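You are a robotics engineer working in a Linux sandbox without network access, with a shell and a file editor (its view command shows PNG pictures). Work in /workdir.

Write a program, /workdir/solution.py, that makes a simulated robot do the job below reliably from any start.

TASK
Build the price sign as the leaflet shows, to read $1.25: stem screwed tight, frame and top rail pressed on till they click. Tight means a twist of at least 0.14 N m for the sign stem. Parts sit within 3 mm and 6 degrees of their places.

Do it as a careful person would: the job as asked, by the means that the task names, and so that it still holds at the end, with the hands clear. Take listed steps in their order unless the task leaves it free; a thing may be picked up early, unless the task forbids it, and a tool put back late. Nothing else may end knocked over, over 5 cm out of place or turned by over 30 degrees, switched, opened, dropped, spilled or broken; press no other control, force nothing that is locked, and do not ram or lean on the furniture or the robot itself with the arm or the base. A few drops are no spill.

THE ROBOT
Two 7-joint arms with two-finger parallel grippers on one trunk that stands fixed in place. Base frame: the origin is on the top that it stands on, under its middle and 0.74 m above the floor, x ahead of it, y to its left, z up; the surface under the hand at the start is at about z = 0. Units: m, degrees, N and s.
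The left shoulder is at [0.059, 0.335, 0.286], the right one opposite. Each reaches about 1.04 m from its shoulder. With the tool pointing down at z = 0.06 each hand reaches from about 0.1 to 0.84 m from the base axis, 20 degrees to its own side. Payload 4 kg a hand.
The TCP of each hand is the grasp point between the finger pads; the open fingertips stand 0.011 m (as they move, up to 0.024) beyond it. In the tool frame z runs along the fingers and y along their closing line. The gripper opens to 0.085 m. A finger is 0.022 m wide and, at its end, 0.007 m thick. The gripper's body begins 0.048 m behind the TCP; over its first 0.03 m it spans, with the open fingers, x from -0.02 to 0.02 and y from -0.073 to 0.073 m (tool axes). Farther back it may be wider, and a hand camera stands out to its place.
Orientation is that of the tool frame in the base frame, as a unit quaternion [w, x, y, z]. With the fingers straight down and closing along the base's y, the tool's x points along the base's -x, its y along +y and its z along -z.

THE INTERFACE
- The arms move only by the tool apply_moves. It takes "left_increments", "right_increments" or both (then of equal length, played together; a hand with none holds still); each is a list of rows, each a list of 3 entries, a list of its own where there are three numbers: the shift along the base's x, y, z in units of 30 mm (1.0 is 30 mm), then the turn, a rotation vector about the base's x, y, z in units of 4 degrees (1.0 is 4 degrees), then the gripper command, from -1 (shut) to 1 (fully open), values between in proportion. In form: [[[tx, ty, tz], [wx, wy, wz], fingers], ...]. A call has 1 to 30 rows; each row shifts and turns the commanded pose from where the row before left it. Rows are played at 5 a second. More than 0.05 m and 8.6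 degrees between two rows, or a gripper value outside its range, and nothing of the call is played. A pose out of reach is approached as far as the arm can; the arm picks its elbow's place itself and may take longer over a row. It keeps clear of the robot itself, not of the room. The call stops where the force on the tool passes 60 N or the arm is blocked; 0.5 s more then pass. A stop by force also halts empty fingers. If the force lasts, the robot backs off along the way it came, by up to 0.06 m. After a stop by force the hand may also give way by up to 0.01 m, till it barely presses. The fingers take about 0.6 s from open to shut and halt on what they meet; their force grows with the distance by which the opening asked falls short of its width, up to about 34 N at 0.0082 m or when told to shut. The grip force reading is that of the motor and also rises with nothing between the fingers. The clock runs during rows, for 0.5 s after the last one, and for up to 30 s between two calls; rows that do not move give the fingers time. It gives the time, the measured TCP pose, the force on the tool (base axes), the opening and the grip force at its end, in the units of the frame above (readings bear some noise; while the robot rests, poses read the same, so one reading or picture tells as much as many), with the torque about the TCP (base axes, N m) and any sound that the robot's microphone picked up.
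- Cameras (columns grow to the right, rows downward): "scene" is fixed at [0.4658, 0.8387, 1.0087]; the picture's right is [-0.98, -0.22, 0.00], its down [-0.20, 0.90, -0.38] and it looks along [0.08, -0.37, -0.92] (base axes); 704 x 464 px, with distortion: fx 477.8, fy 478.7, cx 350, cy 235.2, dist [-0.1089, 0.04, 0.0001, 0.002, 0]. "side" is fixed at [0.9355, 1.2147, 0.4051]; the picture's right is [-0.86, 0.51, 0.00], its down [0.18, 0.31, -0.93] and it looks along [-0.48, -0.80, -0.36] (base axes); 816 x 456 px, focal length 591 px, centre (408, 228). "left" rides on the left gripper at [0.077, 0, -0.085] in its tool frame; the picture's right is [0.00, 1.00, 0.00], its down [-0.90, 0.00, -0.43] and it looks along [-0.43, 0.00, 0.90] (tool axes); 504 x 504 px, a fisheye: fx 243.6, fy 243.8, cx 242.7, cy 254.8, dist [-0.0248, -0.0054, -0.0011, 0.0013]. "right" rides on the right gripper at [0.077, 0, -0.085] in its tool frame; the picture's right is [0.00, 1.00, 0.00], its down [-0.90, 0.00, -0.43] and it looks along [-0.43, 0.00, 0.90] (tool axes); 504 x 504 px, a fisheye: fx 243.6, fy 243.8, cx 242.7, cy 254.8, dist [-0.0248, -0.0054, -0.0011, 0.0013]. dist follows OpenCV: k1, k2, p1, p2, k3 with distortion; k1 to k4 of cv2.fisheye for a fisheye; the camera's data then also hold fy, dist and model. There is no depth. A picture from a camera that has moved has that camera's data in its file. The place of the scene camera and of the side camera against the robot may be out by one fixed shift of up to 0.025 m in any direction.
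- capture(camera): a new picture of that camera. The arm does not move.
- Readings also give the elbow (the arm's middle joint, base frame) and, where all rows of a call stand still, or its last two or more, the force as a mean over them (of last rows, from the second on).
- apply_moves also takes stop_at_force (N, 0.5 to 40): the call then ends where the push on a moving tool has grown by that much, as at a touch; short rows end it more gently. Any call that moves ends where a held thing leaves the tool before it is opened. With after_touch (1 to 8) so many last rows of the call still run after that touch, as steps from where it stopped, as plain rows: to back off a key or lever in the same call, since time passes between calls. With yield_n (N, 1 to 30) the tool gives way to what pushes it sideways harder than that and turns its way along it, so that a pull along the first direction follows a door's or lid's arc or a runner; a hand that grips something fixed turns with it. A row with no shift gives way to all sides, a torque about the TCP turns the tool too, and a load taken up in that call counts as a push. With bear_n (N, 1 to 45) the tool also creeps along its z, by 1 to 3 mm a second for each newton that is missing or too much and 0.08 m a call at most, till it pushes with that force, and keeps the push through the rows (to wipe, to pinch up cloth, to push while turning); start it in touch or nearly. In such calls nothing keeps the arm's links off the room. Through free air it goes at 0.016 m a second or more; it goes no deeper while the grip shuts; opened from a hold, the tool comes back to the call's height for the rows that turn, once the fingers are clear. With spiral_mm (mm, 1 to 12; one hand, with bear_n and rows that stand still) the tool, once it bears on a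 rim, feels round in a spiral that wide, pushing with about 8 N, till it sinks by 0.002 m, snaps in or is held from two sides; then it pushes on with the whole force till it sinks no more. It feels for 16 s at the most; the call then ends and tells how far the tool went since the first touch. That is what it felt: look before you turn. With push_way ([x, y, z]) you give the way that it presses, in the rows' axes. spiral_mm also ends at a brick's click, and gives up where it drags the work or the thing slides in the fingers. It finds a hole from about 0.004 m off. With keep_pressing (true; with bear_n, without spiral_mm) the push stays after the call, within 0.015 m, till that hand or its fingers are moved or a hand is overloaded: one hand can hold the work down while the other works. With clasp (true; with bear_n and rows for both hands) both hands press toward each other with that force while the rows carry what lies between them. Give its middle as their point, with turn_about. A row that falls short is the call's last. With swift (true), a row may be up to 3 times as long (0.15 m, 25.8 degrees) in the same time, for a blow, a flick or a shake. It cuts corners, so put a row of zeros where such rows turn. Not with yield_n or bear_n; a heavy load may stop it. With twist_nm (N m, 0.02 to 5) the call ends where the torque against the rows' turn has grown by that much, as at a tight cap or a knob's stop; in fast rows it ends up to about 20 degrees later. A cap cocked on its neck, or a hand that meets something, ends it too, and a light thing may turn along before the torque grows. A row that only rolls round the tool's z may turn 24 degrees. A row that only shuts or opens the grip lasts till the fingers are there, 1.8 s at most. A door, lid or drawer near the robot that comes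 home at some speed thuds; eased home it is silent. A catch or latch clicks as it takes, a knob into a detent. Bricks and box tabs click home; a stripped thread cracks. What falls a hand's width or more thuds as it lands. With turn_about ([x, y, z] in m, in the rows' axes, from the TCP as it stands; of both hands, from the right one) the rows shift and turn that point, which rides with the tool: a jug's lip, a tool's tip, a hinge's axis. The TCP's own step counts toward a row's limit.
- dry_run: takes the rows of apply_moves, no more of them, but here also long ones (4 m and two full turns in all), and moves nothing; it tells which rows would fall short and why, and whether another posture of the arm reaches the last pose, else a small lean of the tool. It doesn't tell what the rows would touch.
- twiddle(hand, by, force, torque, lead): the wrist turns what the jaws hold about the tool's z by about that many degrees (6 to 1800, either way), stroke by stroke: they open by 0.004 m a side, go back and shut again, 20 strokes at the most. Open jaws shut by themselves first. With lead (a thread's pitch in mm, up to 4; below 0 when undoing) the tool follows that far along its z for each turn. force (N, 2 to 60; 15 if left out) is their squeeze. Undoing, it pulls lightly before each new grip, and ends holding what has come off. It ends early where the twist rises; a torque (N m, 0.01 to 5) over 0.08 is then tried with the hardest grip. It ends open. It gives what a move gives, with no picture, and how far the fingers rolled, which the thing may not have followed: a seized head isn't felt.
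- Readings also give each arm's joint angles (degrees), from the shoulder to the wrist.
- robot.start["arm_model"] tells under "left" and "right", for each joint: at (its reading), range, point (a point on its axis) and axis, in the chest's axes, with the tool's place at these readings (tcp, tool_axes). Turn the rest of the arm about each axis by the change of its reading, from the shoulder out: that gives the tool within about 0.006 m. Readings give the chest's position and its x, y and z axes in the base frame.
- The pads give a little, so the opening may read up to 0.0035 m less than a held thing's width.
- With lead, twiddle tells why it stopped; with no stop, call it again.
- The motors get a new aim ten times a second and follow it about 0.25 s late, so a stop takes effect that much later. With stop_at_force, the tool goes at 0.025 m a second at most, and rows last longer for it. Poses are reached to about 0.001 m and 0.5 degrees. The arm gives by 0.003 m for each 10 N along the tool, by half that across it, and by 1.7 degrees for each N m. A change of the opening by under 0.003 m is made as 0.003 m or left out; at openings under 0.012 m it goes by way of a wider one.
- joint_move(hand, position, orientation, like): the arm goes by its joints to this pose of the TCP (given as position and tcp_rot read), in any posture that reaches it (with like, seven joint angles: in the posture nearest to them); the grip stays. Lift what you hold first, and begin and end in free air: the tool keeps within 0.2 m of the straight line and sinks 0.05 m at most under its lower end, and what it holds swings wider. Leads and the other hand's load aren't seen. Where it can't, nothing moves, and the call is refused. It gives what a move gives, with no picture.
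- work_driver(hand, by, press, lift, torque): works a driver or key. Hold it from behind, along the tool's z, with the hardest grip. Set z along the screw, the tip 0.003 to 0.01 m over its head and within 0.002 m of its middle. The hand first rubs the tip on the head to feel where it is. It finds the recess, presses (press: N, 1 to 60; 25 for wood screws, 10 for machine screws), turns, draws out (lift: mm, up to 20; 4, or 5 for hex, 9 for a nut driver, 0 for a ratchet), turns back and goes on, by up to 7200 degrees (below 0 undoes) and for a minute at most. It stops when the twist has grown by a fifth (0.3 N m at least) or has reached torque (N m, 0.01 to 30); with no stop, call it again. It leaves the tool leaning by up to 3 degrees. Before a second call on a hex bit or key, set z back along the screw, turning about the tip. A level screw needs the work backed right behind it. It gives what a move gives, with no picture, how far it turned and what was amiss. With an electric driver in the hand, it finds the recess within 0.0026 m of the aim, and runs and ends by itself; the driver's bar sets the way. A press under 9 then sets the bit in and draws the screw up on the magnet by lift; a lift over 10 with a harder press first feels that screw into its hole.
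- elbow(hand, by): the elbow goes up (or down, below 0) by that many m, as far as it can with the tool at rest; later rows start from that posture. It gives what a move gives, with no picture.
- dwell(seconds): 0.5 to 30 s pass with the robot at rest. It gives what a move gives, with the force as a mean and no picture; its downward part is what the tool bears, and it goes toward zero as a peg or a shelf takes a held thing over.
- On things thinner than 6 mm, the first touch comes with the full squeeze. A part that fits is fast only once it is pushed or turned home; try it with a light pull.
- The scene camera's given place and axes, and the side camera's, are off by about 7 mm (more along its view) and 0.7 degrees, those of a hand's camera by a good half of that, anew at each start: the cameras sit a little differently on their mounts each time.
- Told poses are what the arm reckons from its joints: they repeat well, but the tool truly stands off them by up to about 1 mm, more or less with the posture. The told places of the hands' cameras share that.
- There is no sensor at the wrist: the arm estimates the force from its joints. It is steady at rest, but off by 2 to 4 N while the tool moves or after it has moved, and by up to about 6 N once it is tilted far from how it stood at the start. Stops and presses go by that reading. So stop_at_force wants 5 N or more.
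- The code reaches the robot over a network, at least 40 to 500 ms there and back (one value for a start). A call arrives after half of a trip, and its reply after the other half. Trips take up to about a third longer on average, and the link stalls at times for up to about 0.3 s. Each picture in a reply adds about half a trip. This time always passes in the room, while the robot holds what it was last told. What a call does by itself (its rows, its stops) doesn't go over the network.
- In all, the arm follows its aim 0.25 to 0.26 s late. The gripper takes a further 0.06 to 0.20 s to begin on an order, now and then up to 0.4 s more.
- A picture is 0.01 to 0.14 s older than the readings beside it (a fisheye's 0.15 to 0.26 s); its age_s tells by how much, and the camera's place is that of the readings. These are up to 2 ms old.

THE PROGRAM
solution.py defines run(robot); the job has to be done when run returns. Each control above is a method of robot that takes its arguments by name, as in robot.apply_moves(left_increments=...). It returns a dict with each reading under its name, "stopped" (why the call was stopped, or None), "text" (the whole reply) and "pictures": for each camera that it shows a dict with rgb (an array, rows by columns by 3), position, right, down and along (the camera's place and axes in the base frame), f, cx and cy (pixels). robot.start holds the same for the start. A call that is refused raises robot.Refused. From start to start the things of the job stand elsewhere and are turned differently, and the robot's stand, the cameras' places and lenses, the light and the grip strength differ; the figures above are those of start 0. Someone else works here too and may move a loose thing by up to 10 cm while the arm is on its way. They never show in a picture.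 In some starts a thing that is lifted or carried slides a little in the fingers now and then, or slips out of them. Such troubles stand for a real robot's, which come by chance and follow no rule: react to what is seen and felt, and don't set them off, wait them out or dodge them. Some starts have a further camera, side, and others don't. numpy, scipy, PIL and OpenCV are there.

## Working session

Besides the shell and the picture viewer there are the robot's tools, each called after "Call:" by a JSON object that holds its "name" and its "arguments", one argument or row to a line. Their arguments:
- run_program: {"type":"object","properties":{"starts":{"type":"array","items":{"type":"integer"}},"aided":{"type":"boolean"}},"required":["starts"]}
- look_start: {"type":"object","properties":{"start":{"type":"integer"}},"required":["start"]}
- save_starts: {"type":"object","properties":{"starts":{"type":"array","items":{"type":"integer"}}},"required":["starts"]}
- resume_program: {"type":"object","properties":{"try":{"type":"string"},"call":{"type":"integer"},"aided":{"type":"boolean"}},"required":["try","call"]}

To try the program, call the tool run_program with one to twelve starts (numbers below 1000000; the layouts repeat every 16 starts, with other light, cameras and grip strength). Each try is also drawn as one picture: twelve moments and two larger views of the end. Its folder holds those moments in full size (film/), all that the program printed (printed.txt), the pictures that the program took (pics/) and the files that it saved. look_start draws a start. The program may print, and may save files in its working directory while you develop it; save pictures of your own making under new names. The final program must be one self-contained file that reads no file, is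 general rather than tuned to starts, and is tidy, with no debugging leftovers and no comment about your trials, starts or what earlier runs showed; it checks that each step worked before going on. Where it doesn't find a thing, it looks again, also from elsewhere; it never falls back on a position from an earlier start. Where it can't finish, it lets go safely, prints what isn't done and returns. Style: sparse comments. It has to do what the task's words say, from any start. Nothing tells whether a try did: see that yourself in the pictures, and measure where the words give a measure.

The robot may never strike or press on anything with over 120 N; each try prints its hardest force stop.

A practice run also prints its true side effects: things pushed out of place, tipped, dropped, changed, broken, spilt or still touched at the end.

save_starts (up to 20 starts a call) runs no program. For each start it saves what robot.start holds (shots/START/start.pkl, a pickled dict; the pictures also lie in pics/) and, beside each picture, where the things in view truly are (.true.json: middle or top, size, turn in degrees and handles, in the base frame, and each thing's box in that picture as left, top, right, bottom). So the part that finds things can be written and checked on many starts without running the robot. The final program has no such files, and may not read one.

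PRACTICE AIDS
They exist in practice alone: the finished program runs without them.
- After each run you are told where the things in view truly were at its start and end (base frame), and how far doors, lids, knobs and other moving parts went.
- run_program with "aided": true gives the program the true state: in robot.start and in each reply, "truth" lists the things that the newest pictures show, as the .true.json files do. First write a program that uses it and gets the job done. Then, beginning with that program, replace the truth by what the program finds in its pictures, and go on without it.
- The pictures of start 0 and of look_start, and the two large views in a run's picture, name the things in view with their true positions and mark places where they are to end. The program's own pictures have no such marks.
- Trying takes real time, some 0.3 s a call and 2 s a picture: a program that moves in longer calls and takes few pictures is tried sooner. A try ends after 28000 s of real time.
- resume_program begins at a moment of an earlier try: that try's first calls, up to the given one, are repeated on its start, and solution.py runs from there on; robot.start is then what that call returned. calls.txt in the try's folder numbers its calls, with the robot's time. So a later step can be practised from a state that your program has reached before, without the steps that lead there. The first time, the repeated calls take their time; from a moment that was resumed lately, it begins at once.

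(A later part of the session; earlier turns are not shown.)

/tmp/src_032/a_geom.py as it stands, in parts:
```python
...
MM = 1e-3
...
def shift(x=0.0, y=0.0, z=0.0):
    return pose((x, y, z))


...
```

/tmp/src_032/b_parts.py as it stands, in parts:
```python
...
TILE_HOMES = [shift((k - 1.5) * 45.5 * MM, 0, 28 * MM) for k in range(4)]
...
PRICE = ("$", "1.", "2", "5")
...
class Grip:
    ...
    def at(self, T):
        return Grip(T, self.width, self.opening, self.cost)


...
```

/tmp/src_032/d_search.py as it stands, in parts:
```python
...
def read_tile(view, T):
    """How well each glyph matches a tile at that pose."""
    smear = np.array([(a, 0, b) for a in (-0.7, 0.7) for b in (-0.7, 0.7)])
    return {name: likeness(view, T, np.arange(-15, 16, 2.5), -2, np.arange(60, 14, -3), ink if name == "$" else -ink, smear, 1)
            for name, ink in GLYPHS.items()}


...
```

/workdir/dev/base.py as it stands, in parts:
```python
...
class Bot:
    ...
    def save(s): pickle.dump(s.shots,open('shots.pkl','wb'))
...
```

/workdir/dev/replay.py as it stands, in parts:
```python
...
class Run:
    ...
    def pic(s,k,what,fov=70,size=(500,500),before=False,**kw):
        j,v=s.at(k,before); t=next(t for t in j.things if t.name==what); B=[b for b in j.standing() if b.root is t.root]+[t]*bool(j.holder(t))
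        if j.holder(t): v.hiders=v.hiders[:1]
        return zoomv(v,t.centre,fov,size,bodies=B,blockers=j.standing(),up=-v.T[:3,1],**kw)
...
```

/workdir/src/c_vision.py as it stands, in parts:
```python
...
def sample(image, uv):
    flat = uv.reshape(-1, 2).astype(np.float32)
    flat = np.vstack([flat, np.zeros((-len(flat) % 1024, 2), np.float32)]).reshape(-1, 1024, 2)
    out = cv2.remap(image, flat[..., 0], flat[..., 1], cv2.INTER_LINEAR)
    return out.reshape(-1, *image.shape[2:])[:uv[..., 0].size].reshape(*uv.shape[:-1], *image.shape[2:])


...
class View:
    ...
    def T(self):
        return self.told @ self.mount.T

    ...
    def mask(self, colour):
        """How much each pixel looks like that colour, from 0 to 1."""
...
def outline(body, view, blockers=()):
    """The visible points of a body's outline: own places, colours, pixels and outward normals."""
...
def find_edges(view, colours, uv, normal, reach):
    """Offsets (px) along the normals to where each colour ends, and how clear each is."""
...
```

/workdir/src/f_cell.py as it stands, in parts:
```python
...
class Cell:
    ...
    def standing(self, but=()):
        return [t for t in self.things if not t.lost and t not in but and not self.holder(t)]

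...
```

```bash
cd /workdir && cat src/f_cell.py; cat dev/replay.py
```

```text
# ---------------------------------------------------------------- the workplace

FACING = turn(z=-135)  # how a thing stands that faces the bench's front
SURROUNDINGS = [BENCH_TOP] + [Body(Shape([solid]), BENCH) for solid in (
    box(2400, (-500, -400), (0, 1200)), box((-900, -420), (-480, 140), (0, 130)), box((400, 900), (-480, 140), (0, 170)))]
UNSEEN = Body(Shape([box(900, (-400, -130), (0, 275)), box(900, (-130, 140), (0, 200))]), BENCH)
WORK_AREA = np.array([(-0.42, -0.44, 0), (0.40, 0.14, 0.27)])
SURVEY = (((-250, 120, 400), (-160, -50)), ((-190, -110, 440), (-160, -30)), ((110, -70, 440), (150, -30)),
          ((210, 130, 390), (150, -50)), ((-30, 230, 360), (-20, -60)))
LENGTHWISE = np.array([(x, 0, 0, 0, 0, 0) for x in range(-100, 101, 2)])
SLIDES = np.r_[[(x, 0, z, 0, a, 0) for x in range(-20, 21, 2) for z in range(-16, 27, 2) for a in range(-24, 25, 3)], LENGTHWISE]
ON_THE_LEVEL = np.array([1, 1, 0, 0, 0, 1])


class Cell:
    """The robot, the things on its bench, and the looking that keeps track of them."""

    def __init__(self, robot):
        self.robot, self.reply = robot, dict(robot.start)
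        self.left = Hand(self, "left", (0.38, 0.6, 0.3), (0.38, 0.335, 0.376), [0, 2, 0, 88, 0, 90, 0], stride=29, roll=125)
        self.right = Hand(self, "right", (0.3, -0.04, 0.3), (0.3, -0.04, 0.3), [80, 11, 36, 98, -6, 73, -44], stride=6, roll=80)
        self.hands = self.left, self.right
        self.leaflet, self.foot = Thing("leaflet", Kind(LEAFLET), None, FACING), Thing("foot", Kind(FOOT))
        self.numeral_block = Thing("numeral block", Kind(NUMERAL_BLOCK, [UP]), None, FACING)
        self.fitting_block = Thing("fitting block", Kind(FITTING_BLOCK, [UP]), None, FACING)
        self.frame = Thing("frame", FRAME_KIND, self.fitting_block, FACING @ FRAME_IN_BLOCK)
        self.flash = Thing("flash", FLASH_KIND, self.fitting_block, FACING @ FLASH_IN_BLOCK)
        self.tiles = [Thing("tile", TILE_KIND, self.numeral_block, FACING @ slot) for slot in BLOCK_SLOTS]
        self.rail, self.stem = Thing("rail", RAIL_KIND), Thing("stem", STEM_KIND)
        self.things = [self.leaflet, self.foot, self.fitting_block, self.frame, self.flash, self.numeral_block,
                       *self.tiles, self.rail, self.stem]
        self.surveys, self.calibrated, self.clicked = 0, False, False

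    def call(self, control, **arguments):
        try:
            reply = getattr(self.robot, control)(**arguments)
        except self.robot.Refused as refusal:
            raise Trouble(f"a call was refused ({refusal})") from None
        self.reply.update(reply)
        self.clicked |= any(sound in str(reply.get("heard")) for sound in ("snap", "click"))
        return reply

    def other(self, hand):
        return self.right if hand is self.left else self.left

    def holder(self, thing):
        return next((hand for hand in self.hands if hand.load is thing), None)

    def standing(self, but=()):
        return [t for t in self.things if not t.lost and t not in but and not self.holder(t)]

    def group(self, root):
        return [root] + [t for t in self.things if t.root is root and t is not root]

    def skyline(self):
        return max([0.11] + [t.heights[1] for t in self.standing([self.leaflet])])

    def obstacles(self, hand):
        other = self.other(hand)
        return [*SURROUNDINGS, *self.standing(), *other.bodies(other.aim), *other.limbs()] + ([UNSEEN] if self.leaflet.lost else [])

    def put(self, root, T):
        change = T @ inv(root.T)
        for thing in self.group(root):
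            thing.T = change @ thing.T

    def match(self, root, views, spread, reaches, unseen=0.0):
        """Fits a thing, with all that sits in it, to the views. Returns the share of its outline that matches."""
        group = self.group(root)
        free = Free(group, np.full(6, spread) if root.askew else spread * ON_THE_LEVEL + (0, 0, 0.5, 0, 0, 0))
        matches = fit(group, views, [free], self.standing(group), reaches)
        if not root.askew:
            free.set(free.value * (1, 1, 0, 1))  # the height only takes up the error in the camera's
        return share(*matches.values(), unseen=unseen)

    def locate(self, root, views, within=2.0, least=0.7):
        """Searches the views for a thing, with all that sits in it, within some distance of its last place."""
        group, before, large = self.group(root), root.T, root is self.leaflet
        shape, last = merged(group), apply(inv(BENCH), root.centre)
        rests = [shift(z=level) @ T for T in root.kind.rests for level in (0, 0.019)[:1 + root.fallen]]
        low, high = np.maximum(WORK_AREA[0], last - within), np.minimum(WORK_AREA[1], last + within)
        high[2] = max(apply(T, shape.corners)[:, 2].max() for T in rests) + 0.012
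        if root.fallen:
            high[2] = min(WORK_AREA[1, 2], self.skyline() + shape.radius)
        cloud = Cloud(views, shape.colour, self.standing(group), BENCH, low, high, 0.01 if large else 0.004)
        yaws = heading(FACING[:3, 0]) + np.array([-1, 1]) * (20 if large else 180)
        options = [(T, True) for T in root.haunts] if root.lost else [(before, root.askew)]
        options += [(T, askew) for askew in (False, True)[:1 + root.fallen]
                    for T in search(shape, cloud, rests, askew, yaws, 3 + 2 * root.fallen)]
        found = []
        for T, askew in options:
            for turned in flipped(shape, T, root.kind.flips[:1]):
                root.askew = askew
                self.put(root, turned)
                if root is self.rail:  # its long edges match wherever along them it lies
                    root.T = likeliest(root, views, self.standing(group), nudged(turned, LENGTHWISE))
                matched = self.match(root, views, 6 + 14 * large, (20, 14, 8, 5, 3) if large else (8, 5, 3, 2))
                bulk = max(cloud.score(shape, np.array([T, root.T])))
                afloat = max(0, min(root.clearance(o) for o in [BENCH_TOP, *self.standing(group)]) - 0.004) * askew
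                note("candidate", root, askew, bulk, matched - 25 * afloat)  #DEV
                found.append((bulk + matched - 25 * afloat - 0.1 * askew + 0.04 * root.T[:3, 0] @ before[:3, 0], root.T, askew))
        score, T, root.askew = max(found, key=lambda f: f[0], default=(0, before, False))
        self.put(root, T if score > least else before)
        self.put(root, moved(root.T, -UP * root.heights[0] * (root.heights[0] < 0.0035)))
        for thing in group:
            thing.lost = bool(score <= least)
        note("located", root, score)  #DEV

    def calibrate(self, views):
        """Finds the left camera's turn from how its views of the same things agree."""
        groups = [self.group(t) for t in (self.foot, self.fitting_block, self.numeral_block) if not t.lost]
        bodies = sum(groups, [])
        for reaches in (4, 3, 2), (2, 2):
            frees = [Free(group, 3 * ON_THE_LEVEL) for group in groups]
            frees.append(Free([self.left.mount], [0.3] * 3 + [0.5] * 3, inv(CAMERA)))
            fit(bodies, views, frees, self.standing(bodies), reaches)
            place_camera_by_fingers(views)
        self.calibrated = len(groups) == 3

    def survey(self):
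        """Looks the bench over, from other places each time, and finds what isn't where it was."""
        views, rng = [], np.random.default_rng(self.surveys)
        for eye, target in SURVEY:
            eye = eye + rng.uniform(-50, 50, 3) * (self.surveys > 0)
            eye[1] = min(eye[1], 70 if self.left.load else np.inf)
            eyes = [apply(BENCH, eye * (k, 1, 1) * MM) for k in (1, 0.8, 0.6)]
            views.append(self.left.look_from(apply(BENCH, np.r_[target, 0] * MM), eyes))
        self.study([v for v in views if v])

    def study(self, views):
        first, self.surveys = self.surveys == 0, self.surveys + 1
        if not self.calibrated:
            place_camera_by_fingers(views)
        roots = [t for t in self.things if t.root is t and not self.holder(t)]
        for root in roots:
            if not root.lost and self.match(root, views, 3, (4, 3, 2)) < 0.4:
                for thing in self.group(root):
                    thing.lost = True
        for root in roots:
            if root is self.rail and not self.calibrated:
                self.calibrate(views)
            if root.lost:
                self.locate(root, views, least=0.45 if root.fallen else 0.7)  # a fallen thing gets a closer look anyway
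                root.fallen |= root.lost and bool(root.kind.grips) and not first

    def look_at(self, thing, *stations, distance=0.22):
        """Pictures of a thing from about these azimuths and elevations, where little hides it."""
        def hidden(eye):
            sight = apply(thing.T, thing.shape.points[::7]) - eye
            first = np.min([o.entry(eye, unit(sight)) for o in self.standing([thing])], axis=0)
            return round(3 * np.mean(first < np.linalg.norm(sight, axis=1) - 0.003)) * thing.fallen

        views = []
        for azimuth, elevation in stations:
            eyes = [thing.centre + (distance + d) * direction(azimuth + a, elevation + e)
                    for d in (0, 0.07) for e in (0, 14, -16)[:2 + thing.fallen] for a in (0, 25, -25, 50, -50)]
            views.append(self.left.look_from(thing.centre, sorted(eyes, key=hidden)))
        if not any(views):
            raise Trouble(f"the {thing.name} can't be looked at")
        return [v for v in views if v]

    def follow(self, root, views, witness=None):
        """Corrects a thing's place from new views. If they don't match, it is searched for nearby, also in the witness's view."""
        before, centre, askew = root.T, root.centre, root.askew
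        matched = self.match(root, views, 1 if askew else 3, (8, 5, 3, 2), 1.0)
        note("follow", root, matched, *difference(before, root.T))  #DEV
        if matched < 0.4:
            self.put(root, before)
            self.locate(root, views + ([witness.look()] if witness else []), 0.22)
            if root.lost or np.linalg.norm(root.centre - centre) > 0.004:
                raise Trouble(f"the {root.name} is not where it was seen")
            self.put(root, before)
            root.askew = askew

    def adjust(self, thing, views, play):
        """Fits a thing alone, within its play in its own axes. Returns the share of its outline that matches."""
        before = thing.T  #DEV
        matched = share(fit([thing], views, [Free([thing], play, thing.T)], self.standing(), (4, 3, 2))[thing])
        note("adjust", thing, matched, *difference(before, thing.T))  #DEV
        return matched

    def read(self, thing, views):
        """Reads a tile or the rail, which tells the way round it is and a tile's label."""
        readings = []
        for T, view in itertools.product(flipped(thing.shape, thing.T, thing.kind.flips), views):
            scores = read_tile(view, T) if thing.shape is TILE else {"rail": read_rail(view, T)}
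            readings += [(score, label, T) for label, score in scores.items() if thing.label in (None, label)]
        score, label, T = max(readings, key=lambda r: r[0])
        note("read", thing, label, *sorted(r[0] for r in readings)[:-4:-1])  #DEV
        if score > (0.6 if thing.shape is TILE else 0.4):
            thing.T, thing.label, thing.way_known = T, label, True
            thing.name = f"tile {label}" if thing.shape is TILE else label

    def inspect(self, thing):
        """Takes a close look at a thing before it is picked up."""
        if thing.lost:
            raise Trouble(f"the {thing.name} is not to be seen")
        if thing.seat:
            views = self.look_at(thing, (heading(-thing.T[:3, 1]), 52))
            self.follow(thing.root, views)
            if self.adjust(thing, views, (1, 0.5, 0, 1, 0, 0.5)) < 0.3:
                thing.lose()
                raise Trouble(f"the {thing.name} is not in its place")
        else:
            before, side = thing.T, unit(np.cross(UP, thing.T[:3, 2 * (thing is self.stem)]))
            side = heading(side * np.sign(side @ BENCH[:3, 1]))
            views = self.look_at(thing, *[(side + 90, 55), (side - 90, 55)] * thing.fallen, (side, 50), (side, 84))
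            if not thing.fallen:
                self.choose_attitude(thing, views)
            self.locate(thing, views, thing.shape.radius + 0.1)
            if thing.lost:
                raise Trouble(f"the {thing.name} is not where it was seen")
            if thing is self.stem:  # its shiny edges fit about as well either way round
                thing.T = max(flipped(STEM, thing.T, [Y]),
                              key=lambda T: agreement(Body(STEM, T), views, self.standing([thing]), T[None])[0])
            if not thing.fallen:
                self.follow(thing, views[-1:])
            if thing.shape in (TILE, RAIL):
                thing.T = min(flipped(thing.shape, thing.T, (X, Y, UP)), key=lambda T: gap(before, T)[1])
                thing.way_known &= gap(before, thing.T)[1] < 40
        if thing.shape in (TILE, RAIL):
            self.read(thing, views)
        else:
            thing.way_known = True

    def choose_attitude(self, thing, views):
        """Finds which way a loose thing rests on the bench."""
        centre, yaw, found = thing.centre, heading(thing.T[:3, 0]), []
        for rest in thing.kind.rests:
            T = turn(z=yaw) @ rest
            for thing.T in flipped(thing.shape, moved(T, (centre - apply(T, thing.shape.centre)) * (1, 1, 0)),
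                                   [Y] * (thing.shape in (STEM, FLASH))):
                found.append((self.match(thing, views, 5, (12, 8, 5, 3, 2)), thing.T))
        note("attitude", thing, *[f[0] for f in found])  #DEV
        thing.T = max(found, key=lambda f: f[0])[1]

    def watch_load(self):
        """Takes a picture of the left hand's load with the right hand, from as near the fingers' closing line as it can."""
        target, closing = self.left.load.centre - UP * 0.02, self.left.T[:3, 1]
        places = [(far, direction(a, e)) for far in (0.22, 0.29, 0.37) for a in range(-200, -60, 12) for e in (16, 30, 48)]
        places = sorted((5 * far - 4 * abs(way @ closing) + abs(way[2] - 0.44), *target + far * way)
                        for far, way in places if abs(way @ closing) > 0.25)
        return self.right.look_from(target, np.array(places)[:, 1:], ((0, -6, 0), (28, 0, 0), (-28, 0, 0)))

    def check_hold(self, own, side, seat):
        """Measures from both hands' views how the left hand's load has slid between the fingers."""
        hand, thing, group, blockers = self.left, self.left.load, self.group(seat.root), self.standing()
        pads, before, views, cameras, found = hand.T @ shift(z=0.012), thing.T, [own], [], []
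        own.hiders = []
        if side:
            side.mount = copy.copy(side.mount)
            views, cameras = [own, side], [Free([side.mount], [1.5, 1.5, 2, 0.3, 0.3, 0.4], np.eye(4))]
            fit(group, [side], cameras, [*blockers, thing])
        for thing.T in before, likeliest(thing, views, blockers, nudged(pads, SLIDES) @ inv(pads) @ before):
            lead, free = 0.05 * (thing.T is before), Free([thing], (3, 0.7, 3, 0.5, 3, 0.4), pads)
            matched = share(fit([thing, *group], views, [free, *cameras], blockers, (5, 3, 2, 2))[thing])
            found.append((matched + lead, difference(pads, thing.T @ inv(before) @ pads)))
            note("hold", thing, found[-1][0], *found[-1][1], "|", *free.doubt[::2], "|", *[v for c in cameras for v in c.value])  #DEV
        matched, slide = max(found, key=lambda f: f[0])
        slide *= (1, 0, 1, 0, 1, 0)
        thing.T = nudged(pads, slide * (matched > 0.5) * ramp(np.linalg.norm(slide), 1, 2.2)) @ inv(pads) @ before
        hand.hold = inv(hand.T) @ thing.T
        note("held", thing)  #DEV
from t7 import *
import lib
exec(open('/workdir/dev/rec.py').read().split('def snapshot')[1].split('def run(robot)')[0].join(['def snapshot','']))
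class Run:
    def __init__(s,run):
        s.log=loadlog(run); s.states=pickle.load(open(glob.glob(f'/workdir/runs/{run}')[0]+'/states.pkl','rb'))
    def at(s,k,before=False):
        """job as it stood after it had digested call k (or before the call), and that call's view"""
        j=Assembly(FakeRobot(s.log[0][2])); restore(j,s.states[k-before])
        for n,kw,r in s.log[:k+1]:
            if isinstance(r,dict): j.reply.update(r)
        r=s.log[k][2]; v=None
        for h in j.hands:
            if isinstance(r,dict) and h.name in r['pictures']:
                v=View(r['pictures'][h.name],h.width,h.mount); v.truth={t['name']:t for t in r.get('truth',[])}
                o=j.other(h); v.hiders=[gripper(o.T,o.width),*h.bodies(h.T)[1:]]
        return j,v
    def pic(s,k,what,fov=70,size=(500,500),before=False,**kw):
        j,v=s.at(k,before); t=next(t for t in j.things if t.name==what); B=[b for b in j.standing() if b.root is t.root]+[t]*bool(j.holder(t))
        if j.holder(t): v.hiders=v.hiders[:1]
        return zoomv(v,t.centre,fov,size,bodies=B,blockers=j.standing(),up=-v.T[:3,1],**kw)
    def calls(s,a,b,h='left'):
        for k in range(a,b+1):
            n,kw,r=s.log[k]
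            print(k,n,{x:(len(y) if 'incr' in x else y) for x,y in kw.items()},*([r] if isinstance(r,str) else [r.get(h+'_'+x,'') for x in('position','force','width')]+[(r.get('stopped') or '')[:70],r.get('heard','')]))
```

```bash
cd /workdir/dev && cat > t58.py <<'E'
from replay import *
R=Run('037_start733'); S=Run('037_start717')
ims=[R.pic(307,'tile 5',fov=50),R.pic(309,'tile 5',fov=50),S.pic(253,'tile 5',fov=50),S.pic(255,'tile 5',fov=50)]
from PIL import Image
ims=[np.asarray(i) for i in ims]
Image.fromarray(np.vstack([np.hstack(ims[:2]),np.hstack(ims[2:])])).save('t58.png')
E
OMP_NUM_THREADS=1 python t58.py; grep -h "adjust tile" ../runs/03[3-7]*/notes.txt | awk '{print $3,$4,$5}' | sort | awk '{k=$2; if($3<0.6)printf "%s%s ",$2,$3}'; cat ../src/c_vision.py
```

```text
$:0.42 $:0.54 $:0.54 $:0.58 5:0.06 5:0.11 5:0.12 5:0.18 5:0.18 5:0.20 5:0.20 5:0.26 5:0.29 5:0.30 5:0.52 5:0.58 5:0.59 

# ---------------------------------------------------------------- pictures

BENCH_RGB = np.array([128.0, 97.0, 65.0])


def ramp(v, zero, one):
    return np.clip((v - zero) / (one - zero), 0, 1)


def sample(image, uv):
    flat = uv.reshape(-1, 2).astype(np.float32)
    flat = np.vstack([flat, np.zeros((-len(flat) % 1024, 2), np.float32)]).reshape(-1, 1024, 2)
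    out = cv2.remap(image, flat[..., 0], flat[..., 1], cv2.INTER_LINEAR)
    return out.reshape(-1, *image.shape[2:])[:uv[..., 0].size].reshape(*uv.shape[:-1], *image.shape[2:])


class Mount:
    """How a hand camera truly sits, against its told place, and the bench's colour in it."""

    def __init__(self):
        self.T, self.gain = np.eye(4), np.ones(3)


class View:
    """One picture of a hand camera."""

    def __init__(self, picture, width, mount):
        self.data, self.mount = picture, mount
        u, _, v = np.linalg.svd(np.c_[picture["right"], picture["down"], picture["along"]])
        self.told = pose(picture["position"], u @ v)
        self.tool = self.told @ inv(CAMERA)
        self.gripper, self.hiders = gripper(self.tool, width, False), []
        self.rgb = picture["rgb"].astype(np.float32)
        self.rgb *= self._white_balance().astype(np.float32)
        self.masks = {}

    @property
    def T(self):
        return self.told @ self.mount.T

    def project(self, points, T=None):
        q = apply(inv(self.T if T is None else T), points)
        d = self.data
        r = np.hypot(q[..., 0], q[..., 1]) + 1e-12
        a = np.arctan2(r, q[..., 2])
        bent = np.where(a < 1.4, a * np.polyval([*d["dist"][3::-1], 1], a * a), 9.0) / r
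        return np.stack([d["f"] * q[..., 0] * bent + d["cx"], d["fy"] * q[..., 1] * bent + d["cy"]], -1)

    def rays(self, uv):
        d = self.data
        xy = (np.asarray(uv, float) - (d["cx"], d["cy"])) / (d["f"], d["fy"])
        a = r = np.linalg.norm(xy, axis=-1, keepdims=True) + 1e-9
        for _ in range(5):
            a = r / np.polyval([*d["dist"][3::-1], 1], a * a)
        return np.concatenate([xy / r * np.sin(a), np.cos(a)], -1) @ self.T[:3, :3].T

    def inside(self, uv, margin=4):
        h, w = self.rgb.shape[:2]
        d = self.data
        return ((np.hypot(uv[..., 0] - d["cx"], uv[..., 1] - d["cy"]) < 1.06 * d["f"] - margin)
                & (uv > margin).all(-1) & (uv < (w - 1 - margin, h - 1 - margin)).all(-1))

    def sees(self, points, blockers=()):
        """Which points are in the picture with nothing in front of them."""
        eye = self.T[:3, 3]
        rays, far = unit(points - eye), np.linalg.norm(points - eye, axis=1)
        seen = self.inside(self.project(points)) & (self.gripper.entry(eye, rays, 1.5 * MM) > far - 3 * MM)
        for body in blockers:
            seen &= body.entry(eye, rays, 0.3 * MM) > far - 2 * MM
        return seen

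    def _white_balance(self):
        u, v = np.meshgrid(np.linspace(0.35, 0.85, 40), np.linspace(0.25, 0.75, 40))
        uv = self.project(np.stack([u, v, 0 * u], -1).reshape(-1, 3))
        c = sample(self.rgb, uv[self.inside(uv, 25)]) + 1 if self.inside(uv, 25).any() else np.ones((1, 3))
        c = c[(c[:, 0] > 1.15 * c[:, 1]) & (c[:, 0] < 1.6 * c[:, 1]) & (c[:, 1] > 1.15 * c[:, 2])
              & (c[:, 1] < 2.0 * c[:, 2]) & (c[:, 0] > 60)]
        if len(c) > 150:
            c = c[c[:, 1] < 1.25 * np.quantile(c[:, 1], 0.35)]
            self.mount.gain = BENCH_RGB / np.median(c, axis=0)
        return self.mount.gain

    def mask(self, colour):
        """How much each pixel looks like that colour, from 0 to 1."""
        if colour not in self.masks:
            r, g, b = cv2.GaussianBlur(self.rgb, (0, 0), 0.6).transpose(2, 0, 1)
            light, warm = (r + g + b) / 3, (r - b) / (r + b + 20)
            red, yellow = (r - g) / (r + g + 20), (g - b) / (g + b + 20)
            self.masks[colour] = {
                "black": lambda: ramp(np.abs(r - b), 36, 16) * ramp(light, 150, 110) * ramp(g - r, 22, 10),
                "steel": lambda: ramp(warm, 0.24, 0.12) * ramp(light, 45, 75) * ramp(g - r, 22, 10),
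                "shiny": lambda: ramp(warm, 0.24, 0.12) * ramp(light, 70, 130),
                "white": lambda: ramp(np.abs(warm), 0.19, 0.12) * ramp(light, 110, 140) * ramp(g - r, 22, 10),
                "wood": lambda: ramp(light, 105, 140) * ramp(warm, 0.1, 0.16) * ramp(yellow, 0.4, 0.28)
                * ramp(red, 0.22, 0.16),
                "tile": lambda: np.maximum(ramp(yellow, 0.24, 0.5) * ramp(red, 0.22, 0.14) * ramp(red, -0.12, -0.05),
                                           ramp(red, 0.25, 0.48)),
                "orange": lambda: np.maximum(ramp(red, 0.17, 0.3), ramp(r - g, 50, 85)) * ramp(red, 0.58, 0.48)
                * ramp(yellow, 0.12, 0.24),
                "green": lambda: cv2.morphologyEx(ramp(red, 0.02, -0.12) * ramp(yellow, 0.02, 0.08), cv2.MORPH_CLOSE,
                                                  np.ones((9, 9))),
            }[colour]().astype(np.float32)
        return self.masks[colour]


# ---------------------------------------------------------------- fitting parts to pictures

def outline(body, view, blockers=()):
    """The visible points of a body's outline: own places, colours, pixels and outward normals."""
    s, R, eye = body.shape, body.T[:3, :3], view.T[:3, 3]
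    sight = s.points - apply(inv(body.T), eye)
    pick = np.flatnonzero((sight * s.side_a).sum(1) * (sight * s.side_b).sum(1) < 0)
    others = [b for b in [*blockers, *view.hiders] if b is not body]
    pick = pick[view.sees(apply(body.T, s.points[pick]), others)]
    out = unit(np.cross(s.along[pick], sight[pick]))
    out *= np.sign((out * (s.side_a[pick] + s.side_b[pick])).sum(1))[:, None]
    points, out, far = apply(body.T, s.points[pick]), out @ R.T, np.linalg.norm(sight[pick], axis=1)
    keep = body.entry(eye, unit(points - eye), -0.2 * MM) > far - 1.5 * MM
    beside = unit(points + out * far[:, None] * 0.008 - eye)
    for colour in set(s.colours[pick]):
        for other in [body, *others]:
            which = np.flatnonzero(keep & (s.colours[pick] == colour))
            keep[which] = np.isinf(other.entry(eye, beside[which], colour=colour))
    pick, points, out = pick[keep], points[keep], out[keep]
    uv = view.project(points)
    normal = unit(view.project(points + s.along[pick] @ R.T * 1e-4) - uv)[:, ::-1] * (1, -1)
    normal *= np.sign(((view.project(points + out * 1e-4) - uv) * normal).sum(1))[:, None]
    return s.points[pick], s.colours[pick], uv, normal


def find_edges(view, colours, uv, normal, reach):
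    """Offsets (px) along the normals to where each colour ends, and how clear each is."""
    steps = np.arange(-reach - 2, reach + 2.01, 0.5)
    side = normal[:, ::-1] * (1, -1)
    lines = uv[:, None, None] + normal[:, None, None] * steps[:, None, None] + side[:, None, None] * [[-1], [0], [1]]
    member = np.zeros(lines.shape[:2])
    for colour in set(colours):
        member[colours == colour] = sample(view.mask(colour), lines[colours == colour]).mean(2)
    drop, contrast = ((a[:, :-8] + a[:, 1:-7] - a[:, 7:-1] - a[:, 8:]) / 2 for a in (member, sample(view.rgb, lines).mean(2)))
    contrast = np.where((colours == "black")[:, None], -contrast.sum(2) / 1.7, np.linalg.norm(contrast, axis=2))
    glossy = np.isin(colours, ("black", "steel"))[:, None]  # these mirror the bench, so plain contrast counts too
    drop = np.maximum(drop, glossy * 0.55 * contrast / (np.abs(contrast) + 14))
    best = (drop * np.exp(-0.5 * (steps[4:-4] / reach) ** 2)).argmax(1)
    clear, offset = drop[np.arange(len(uv)), best], steps[4:-4][best]
    fine = np.arange(-2, 2.01, 0.5)
    for _ in range(2):
        line = (uv[:, None, None] + normal[:, None, None] * (offset[:, None] + fine)[..., None, None]
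                + side[:, None, None] * [[-1], [0], [1]])
        c = sample(view.rgb, line).mean(2)
        step = c[:, :2].mean(1) - c[:, -2:].mean(1)
        slope = np.maximum(((c[:, :-1] - c[:, 1:]) * step[:, None]).sum(2), 0) ** 2 + 1e-6
        offset = offset + slope @ (fine[1:] - 0.25) / slope.sum(1)
    return offset, ramp(clear, 0.2, 0.6) * ramp(np.linalg.norm(step, axis=1), 12, 45)


class Free:
    """A pose to be fitted: how far (mm, degrees) it may stray, in the axes of `about`."""

    def __init__(self, owners, spread, about=None):
        self.owners, self.starts, self.spread = owners, [o.T for o in owners], np.array(spread, float)
        self.about = about if about is not None else pose(owners[0].centre)
        self.axes = np.flatnonzero(self.spread)
        self.value = np.zeros(len(self.axes))

    def set(self, value):
        d = np.zeros(6)
        d[self.axes] = value
        for owner, start in zip(self.owners, self.starts):
            owner.T = nudged(self.about, d) @ inv(self.about) @ start


def fit(bodies, views, frees, blockers=(), reaches=(6, 4, 2.5, 2)):
    """Moves the free poses till the outlines lie on the edges. Returns which points of each body match."""
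    slots = np.cumsum([0] + [len(f.axes) for f in frees])
    spread = np.concatenate([f.spread[f.axes] for f in frees])
    value = np.concatenate([f.value for f in frees])
    for reach in reaches:
        pairs = []
        for body, view in itertools.product(bodies, views):
            points, colours, uv, normal = outline(body, view, [*bodies, *blockers])
            if len(points) > 3:
                offset, clear = find_edges(view, colours, uv, normal, reach)
                pixels = MM * view.data["f"] / np.linalg.norm(body.centre - view.T[:3, 3])
                pairs.append((body, view, points, uv + offset[:, None] * normal, normal, clear, pixels))
        if not pairs:
            return dict.fromkeys(bodies, [])
        clear = np.concatenate([p[5] * min(1, p[6] / 1.5) for p in pairs])

        def errors(owners=None, base=None):
            return [((v.project(apply(b.T, pts)) - at) * n).sum(1)
                    if owners is None or b in owners or v.mount in owners else base[i]
                    for i, (b, v, pts, at, n, _, _) in enumerate(pairs)]

        base = errors()
        now, slopes = np.concatenate(base), []
        for f in frees:
            for k in range(len(f.axes)):
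                f.set(f.value + 0.01 * np.eye(len(f.axes))[k])
                slopes.append((np.concatenate(errors(f.owners, base)) - now) / 0.01)
            f.set(f.value)
        blur = np.repeat(np.eye(len(pairs)), [len(e) for e in base], axis=0)  # an outline may look a little fat or thin
        J, prior = np.c_[np.array(slopes).T, blur], np.r_[spread, np.full(len(pairs), 0.6)] ** -2
        step = np.zeros(len(prior))
        for scale in (reach, reach / 2, reach / 3, reach / 4, reach / 4):
            weight = clear / (1 + ((now + J @ step) / scale) ** 2) ** 2
            H = J.T @ (J * weight[:, None]) + np.diag(prior)
            step = -np.linalg.solve(H, J.T @ (weight * now) + np.pad(value, (0, len(pairs))) * prior)
        value = value + step[:len(value)]
        for f, a, b in zip(frees, slots, slots[1:]):
            f.value = value[a:b]
            f.doubt = np.sqrt(np.diag(np.linalg.inv(H)))[a:b]  #DEV
            f.set(f.value)
    hits = [(p[0], (np.abs(e) < max(1, 0.6 * p[6])) & (p[5] > 0.25)) for p, e in zip(pairs, errors())]
    return {body: [hit for b, own in hits if b is body for hit in own] for body in bodies}


def agreement(body, views, blockers, poses):
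    """For each of these poses near a body's own, how well its outline lies on the edges of its colour."""
    scores = np.zeros(len(poses))
    for view in views:
        points, _, _, normal = (a[::2] for a in outline(body, view, blockers))
        if len(points) > 8:
            uv = view.project((poses[:, :3, :3] @ points.T + poses[:, :3, 3:]).transpose(0, 2, 1))
            drop, contrast = (sample(image, uv - 2 * normal) - sample(image, uv + 2 * normal)
                              for image in (view.mask(body.shape.colour), view.rgb))
            contrast = np.linalg.norm(contrast, axis=2)
            scores += (drop + 0.5 * contrast / (contrast + 20)).mean(1)
    return scores


def likeliest(body, views, blockers, poses):
    return poses[agreement(body, views, blockers, poses).argmax()]


def share(*matches, unseen=0.0):
    """The share of the points that match, leaning toward `unseen` where few are in view."""
    return (sum(map(np.sum, matches)) + 8 * unseen) / (sum(map(len, matches)) + 8)
```

View /workdir/dev/t58.png

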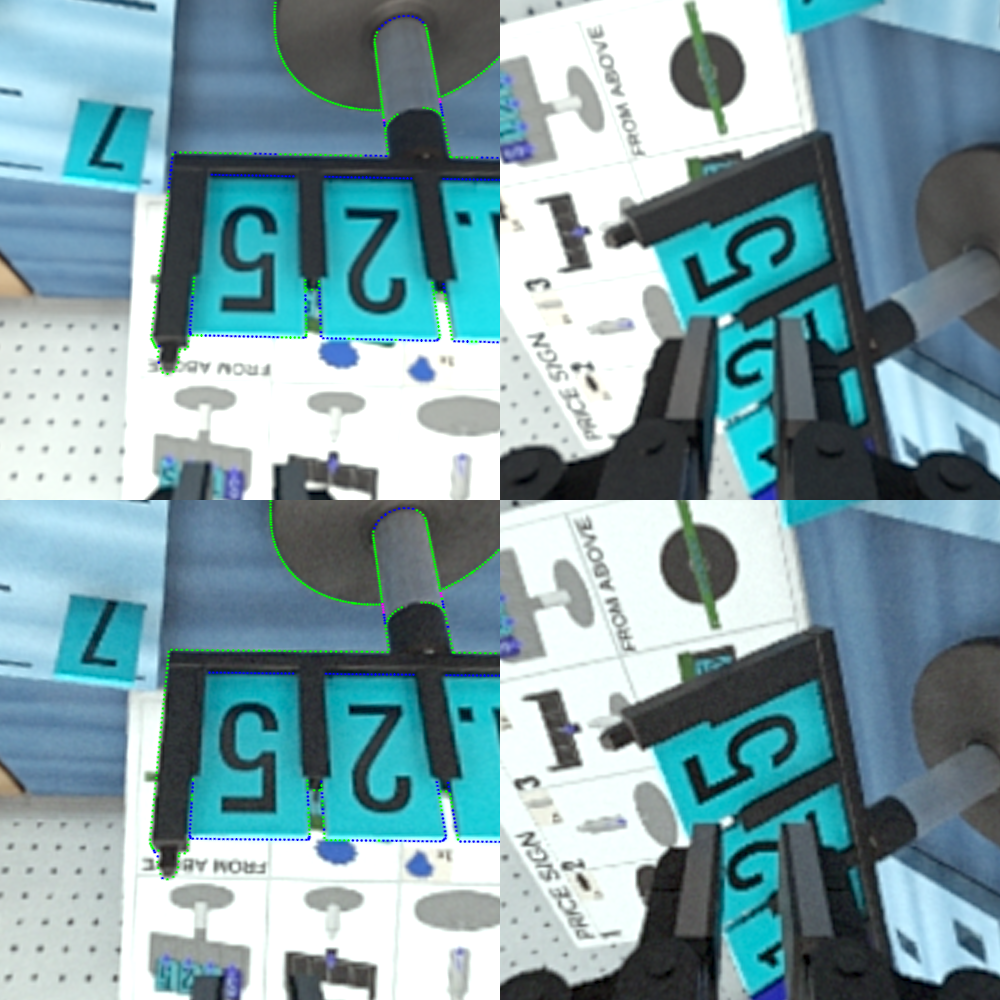

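```bash
cd /workdir/dev && cat > t59.py <<'E'
from replay import *
for run,k in (('037_start733',307),('037_start717',253),('037_start733',208)):
    R=Run(run); j,v=R.at(k)
    t=next(t for t in j.things if t.name==('tile 5' if k!=208 else 'tile $'))
    pts,col,uv,n=outline(t,v,j.standing())
    off,clear=find_edges(v,col,uv,n,3)
    print(run,len(pts))
    for i in range(0,len(pts),3): print(np.round(pts[i]/MM,1),col[i],round(off[i],2),round(clear[i],2))
    i=np.argmax((pts[:,2]>pts[:,2].max()-1e-4)*1.0-np.abs(pts[:,0]))
    line=uv[i]+n[i]*np.arange(-10,7)[:,None]
    print(np.c_[np.arange(-10,7),sample(v.rgb,line).round(),sample(v.mask('tile'),line).round(2)])
E
OMP_NUM_THREADS=1 python t59.py; grep -n "TILE\b" ../src/b_parts.py | head; sed -n 1,155p ../src/d_search.py | grep -n "def read_tile" -A32
```

```text
037_start733 84
[16.3 -2.   0. ] tile -1.53 1.0
[11.9 -2.   0. ] tile -1.66 1.0
[ 7.4 -2.   0. ] tile -1.7 1.0
[ 3. -2.  0.] tile -1.59 1.0
[-1.5 -2.   0. ] tile -1.73 1.0
[-5.9 -2.   0. ] tile -1.71 1.0
[-10.4  -2.    0. ] tile -1.61 1.0
[-14.8  -2.    0. ] tile -1.66 1.0
[20.  -2.  63.8] tile 0.76 1.0
[20.  -2.  59.2] tile 0.64 1.0
[20.  -2.  54.8] tile 1.0 1.0
[20.  -2.  50.2] tile 0.43 1.0
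[20.  -2.  45.8] tile 0.25 1.0
[-20.   -2.   62.2] tile -0.32 1.0
[-20.   -2.   57.8] tile 2.3 1.0
[-20.   -2.   53.3] tile 2.04 0.36
[-20.   -2.   48.8] tile -0.01 1.0
[20.  -1.3 66. ] tile 0.98 1.0
[-20.    1.3  66. ] tile -0.75 1.0
[-19.3   2.   66. ] tile -1.04 1.0
[-14.8   2.   66. ] tile -0.31 1.0
[-10.4   2.   66. ] tile -0.71 1.0
[-5.9  2.  66. ] tile -0.85 1.0
[-1.5  2.  66. ] tile -0.88 1.0
[ 3.  2. 66.] tile -1.07 1.0
[ 7.4  2.  66. ] tile -1.09 1.0
[11.9  2.  66. ] tile -0.91 1.0
[16.3  2.  66. ] tile -0.46 1.0
[[-10.   164.   153.    38.     1.  ]
 [ -9.   199.   184.    36.     1.  ]
 [ -8.   210.   193.    29.     1.  ]
 [ -7.   209.   192.    24.     1.  ]
 [ -6.   207.   190.    21.     1.  ]
 [ -5.   204.   187.    18.     1.  ]
 [ -4.   202.   185.    14.     1.  ]
 [ -3.   204.   187.    13.     1.  ]
 [ -2.   230.   213.    42.     1.  ]
 [ -1.   272.   260.   108.     0.61]
 [  0.   298.   293.   178.     0.12]
 [  1.   306.   308.   239.     0.  ]
 [  2.   307.   316.   280.     0.  ]
 [  3.   307.   318.   299.     0.  ]
 [  4.   306.   318.   303.     0.  ]
 [  5.   306.   317.   303.     0.  ]
 [  6.   307.   317.   302.     0.  ]]
037_start717 84
[16.3 -2.   0. ] tile -1.08 1.0
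[11.9 -2.   0. ] tile -0.94 1.0
[ 7.4 -2.   0. ] tile -0.83 1.0
[ 3. -2.  0.] tile -0.76 1.0
[-1.5 -2.   0. ] tile -0.9 1.0
[-5.9 -2.   0. ] tile -0.9 1.0
[-10.4  -2.    0. ] tile -0.89 1.0
[-14.8  -2.    0. ] tile -0.86 1.0
[20.  -2.  63.8] tile 0.92 1.0
[20.  -2.  59.2] tile 1.06 1.0
[20.  -2.  54.8] tile 0.68 1.0
[20.  -2.  50.2] tile 0.66 1.0
[20.  -2.  45.8] tile 0.46 1.0
[-20.   -2.   62.2] tile 0.18 1.0
[-20.   -2.   57.8] tile -0.11 1.0
[-20.   -2.   53.3] tile 2.09 1.0
[-20.   -2.   48.8] tile -0.1 1.0
[20.  -1.3 66. ] tile 1.11 1.0
[-20.    1.3  66. ] tile -1.82 1.0
[-19.3   2.   66. ] tile -1.81 1.0
[-14.8   2.   66. ] tile -1.56 1.0
[-10.4   2.   66. ] tile -1.65 1.0
[-5.9  2.  66. ] tile -1.79 1.0
[-1.5  2.  66. ] tile -1.98 1.0
[ 3.  2. 66.] tile -1.91 1.0
[ 7.4  2.  66. ] tile -1.59 1.0
[11.9  2.  66. ] tile -1.5 1.0
[16.3  2.  66. ] tile -1.59 1.0
[[-10.   183.   168.    32.     1.  ]
 [ -9.   187.   172.    20.     1.  ]
 [ -8.   187.   173.    17.     1.  ]
 [ -7.   187.   172.    18.     1.  ]
 [ -6.   186.   171.    19.     1.  ]
 [ -5.   185.   170.    17.     1.  ]
 [ -4.   182.   168.    12.     1.  ]
 [ -3.   200.   186.    25.     1.  ]
 [ -2.   252.   240.    81.     0.75]
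 [ -1.   283.   276.   143.     0.26]
 [  0.   281.   283.   193.     0.02]
 [  1.   273.   278.   230.     0.  ]
 [  2.   269.   276.   250.     0.  ]
 [  3.   270.   276.   258.     0.  ]
 [  4.   270.   276.   259.     0.  ]
 [  5.   270.   276.   258.     0.  ]
 [  6.   271.   277.   258.     0.  ]]
037_start733 84
[16.3 -2.   0. ] tile -0.97 1.0
[11.9 -2.   0. ] tile -1.1 1.0
[ 7.4 -2.   0. ] tile -1.13 1.0
[ 3. -2.  0.] tile -1.13 1.0
[-1.5 -2.   0. ] tile -1.03 1.0
[-5.9 -2.   0. ] tile -1.13 1.0
[-10.4  -2.    0. ] tile -0.17 1.0
[-14.8  -2.    0. ] tile -1.38 0.86
[20.  -2.  63.8] tile 1.01 1.0
[20.  -2.  59.2] tile 0.01 1.0
[20.  -2.  54.8] tile -0.02 1.0
[20.  -2.  50.2] tile -0.08 1.0
[20.  -2.  45.8] tile -0.26 1.0
[-20.   -2.   62.2] tile 0.65 1.0
[-20.   -2.   57.8] tile 0.63 1.0
[-20.   -2.   53.3] tile 0.6 1.0
[-20.   -2.   48.8] tile 0.46 1.0
[20.  -1.3 66. ] tile 0.08 1.0
[-20.    1.3  66. ] tile -1.51 1.0
[-19.3   2.   66. ] tile 0.81 1.0
[-14.8   2.   66. ] tile 1.61 1.0
[-10.4   2.   66. ] tile -0.37 1.0
[-5.9  2.  66. ] tile -0.25 1.0
[-1.5  2.  66. ] tile -0.04 1.0
[ 3.  2. 66.] tile -0.34 1.0
[ 7.4  2.  66. ] tile -0.48 1.0
[11.9  2.  66. ] tile 0.8 1.0
[16.3  2.  66. ] tile 0.74 1.0
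[[-10.   171.    45.    35.     0.96]
 [ -9.   170.    36.    27.     1.  ]
 [ -8.   173.    36.    29.     1.  ]
 [ -7.   174.    36.    29.     1.  ]
 [ -6.   172.    34.    27.     1.  ]
 [ -5.   169.    31.    26.     1.  ]
 [ -4.   167.    31.    25.     1.  ]
 [ -3.   167.    33.    25.     1.  ]
 [ -2.   170.    43.    35.     1.  ]
 [ -1.   191.    86.    78.     0.45]
 [  0.   237.   172.   165.     0.  ]
 [  1.   290.   269.   262.     0.  ]
 [  2.   299.   301.   293.     0.  ]
 [  3.   293.   305.   298.     0.  ]
 [  4.   288.   302.   296.     0.  ]
 [  5.   286.   302.   296.     0.  ]
 [  6.   277.   293.   289.     0.  ]]
68:TILE = Shape([box(40, 4, (0, 66), "tile")], 1.5)
170:TILE_KIND = Kind(TILE, [X, Y, UP], (90, -90), grips(0, 4, 20, Y, -UP, (0, 0, 48), (0, 15, -15, 30, -30))
143:def read_tile(view, T):
144-    """How well each glyph matches a tile at that pose."""
145-    smear = np.array([(a, 0, b) for a in (-0.7, 0.7) for b in (-0.7, 0.7)])
146-    return {name: likeness(view, T, np.arange(-15, 16, 2.5), -2, np.arange(60, 14, -3), ink if name == "$" else -ink, smear, 1)
147-            for name, ink in GLYPHS.items()}
148-
149-
150-def read_rail(view, T):
151-    """How well the gaps between the words match a rail that stands right way up at that pose."""
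152-    smear = np.array([(a, 0, b) for a in (-0.7, 0.7) for b in range(-5, 6)])
153-    xs = np.arange(-50, 51, 2.0)
154-    ink = -np.exp(-0.5 * ((xs[:, None] - RAIL_GAPS) / 2) ** 2).sum(1)
155-    return max(likeness(view, T @ side, xs, -8, np.array([11]), ink, smear, 0) for side in (turn(), turn(z=180)))
```

```bash
cd /workdir/dev && sed -n 120,148p ../src/d_search.py; cat > t60.py <<'E'
from replay import *
for run,k,name in (('037_start733',307,'5'),('037_start717',253,'5'),('037_start733',208,'$'),('037_start717',255,'5')):
    R=Run(run); j,v=R.at(k)
    t=next(t for t in j.things if t.name=='tile '+name)
    home=j.frame.T@TILE_HOMES[PRICE.index(name)]
    print(run,k,[ (d,round(float(read_tile(v,home@shift(z=d*MM))[name]),2)) for d in (-8,-6,-5,-4,-3,-2,0,2,3,4,5,6,8)])
E
OMP_NUM_THREADS=1 python t60.py
```

```text
            scores[np.linalg.norm(centres - centres[k], axis=1) < shape.radius] *= 1 - 0.3 / keep  # leaves room for other places
        if not reach or not best:
            return best
        d = rng.normal(size=(len(best), 40, 6)) * spread * reach * cloud.step * np.repeat([1, 57 / shape.radius], 3)
        d[:, 0] = 0
        T, d = np.repeat(best, 40, axis=0), d.reshape(-1, 6)
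        centres = T[:, :3, :3] @ shape.centre + T[:, :3, 3]
        T = pose(centres + d[:, :3], rot(d[:, 3:])) @ pose(-centres) @ T


def likeness(view, T, xs, y, zs, pattern, smear, channel):
    """How well the picture of a part's front face agrees with a pattern of ink, from -1 to 1."""
    points = np.stack(np.broadcast_arrays(xs[None], y, zs[:, None]), -1).reshape(-1, 3)
    if angle(view.T[:3, 3] - apply(T, points.mean(0) * MM), -T[:3, 1]) > 72:
        return 0.0
    seen = view.sees(apply(T, points * MM))
    if seen.mean() < 0.6:
        return 0.0
    slips = np.array([(a, 0, b) for a in (-1, 0, 1) for b in (-1, 0, 1)]) * 1.2
    ink = sample(view.rgb[..., channel], view.project(apply(T, (points[seen] + slips[:, None, None] + smear[:, None]) * MM))).mean(1)
    return max(np.corrcoef(a, pattern.ravel()[seen])[0, 1] for a in ink)


def read_tile(view, T):
    """How well each glyph matches a tile at that pose."""
    smear = np.array([(a, 0, b) for a in (-0.7, 0.7) for b in (-0.7, 0.7)])
    return {name: likeness(view, T, np.arange(-15, 16, 2.5), -2, np.arange(60, 14, -3), ink if name == "$" else -ink, smear, 1)
            for name, ink in GLYPHS.items()}

037_start733 307 [(-8, 0.03), (-6, 0.19), (-5, 0.32), (-4, 0.47), (-3, 0.66), (-2, 0.83), (0, 0.91), (2, 0.93), (3, 0.86), (4, 0.72), (5, 0.59), (6, 0.44), (8, 0.24)]
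037_start717 253 [(-8, 0.09), (-6, 0.3), (-5, 0.44), (-4, 0.6), (-3, 0.79), (-2, 0.92), (0, 0.95), (2, 0.91), (3, 0.79), (4, 0.64), (5, 0.5), (6, 0.36), (8, 0.22)]
037_start733 208 [(-8, 0.15), (-6, 0.4), (-5, 0.56), (-4, 0.7), (-3, 0.85), (-2, 0.94), (0, 0.96), (2, 0.93), (3, 0.83), (4, 0.71), (5, 0.56), (6, 0.41), (8, 0.14)]
037_start717 255 [(-8, 0.08), (-6, 0.22), (-5, 0.35), (-4, 0.49), (-3, 0.68), (-2, 0.85), (0, 0.92), (2, 0.94), (3, 0.86), (4, 0.72), (5, 0.58), (6, 0.44), (8, 0.24)]
```

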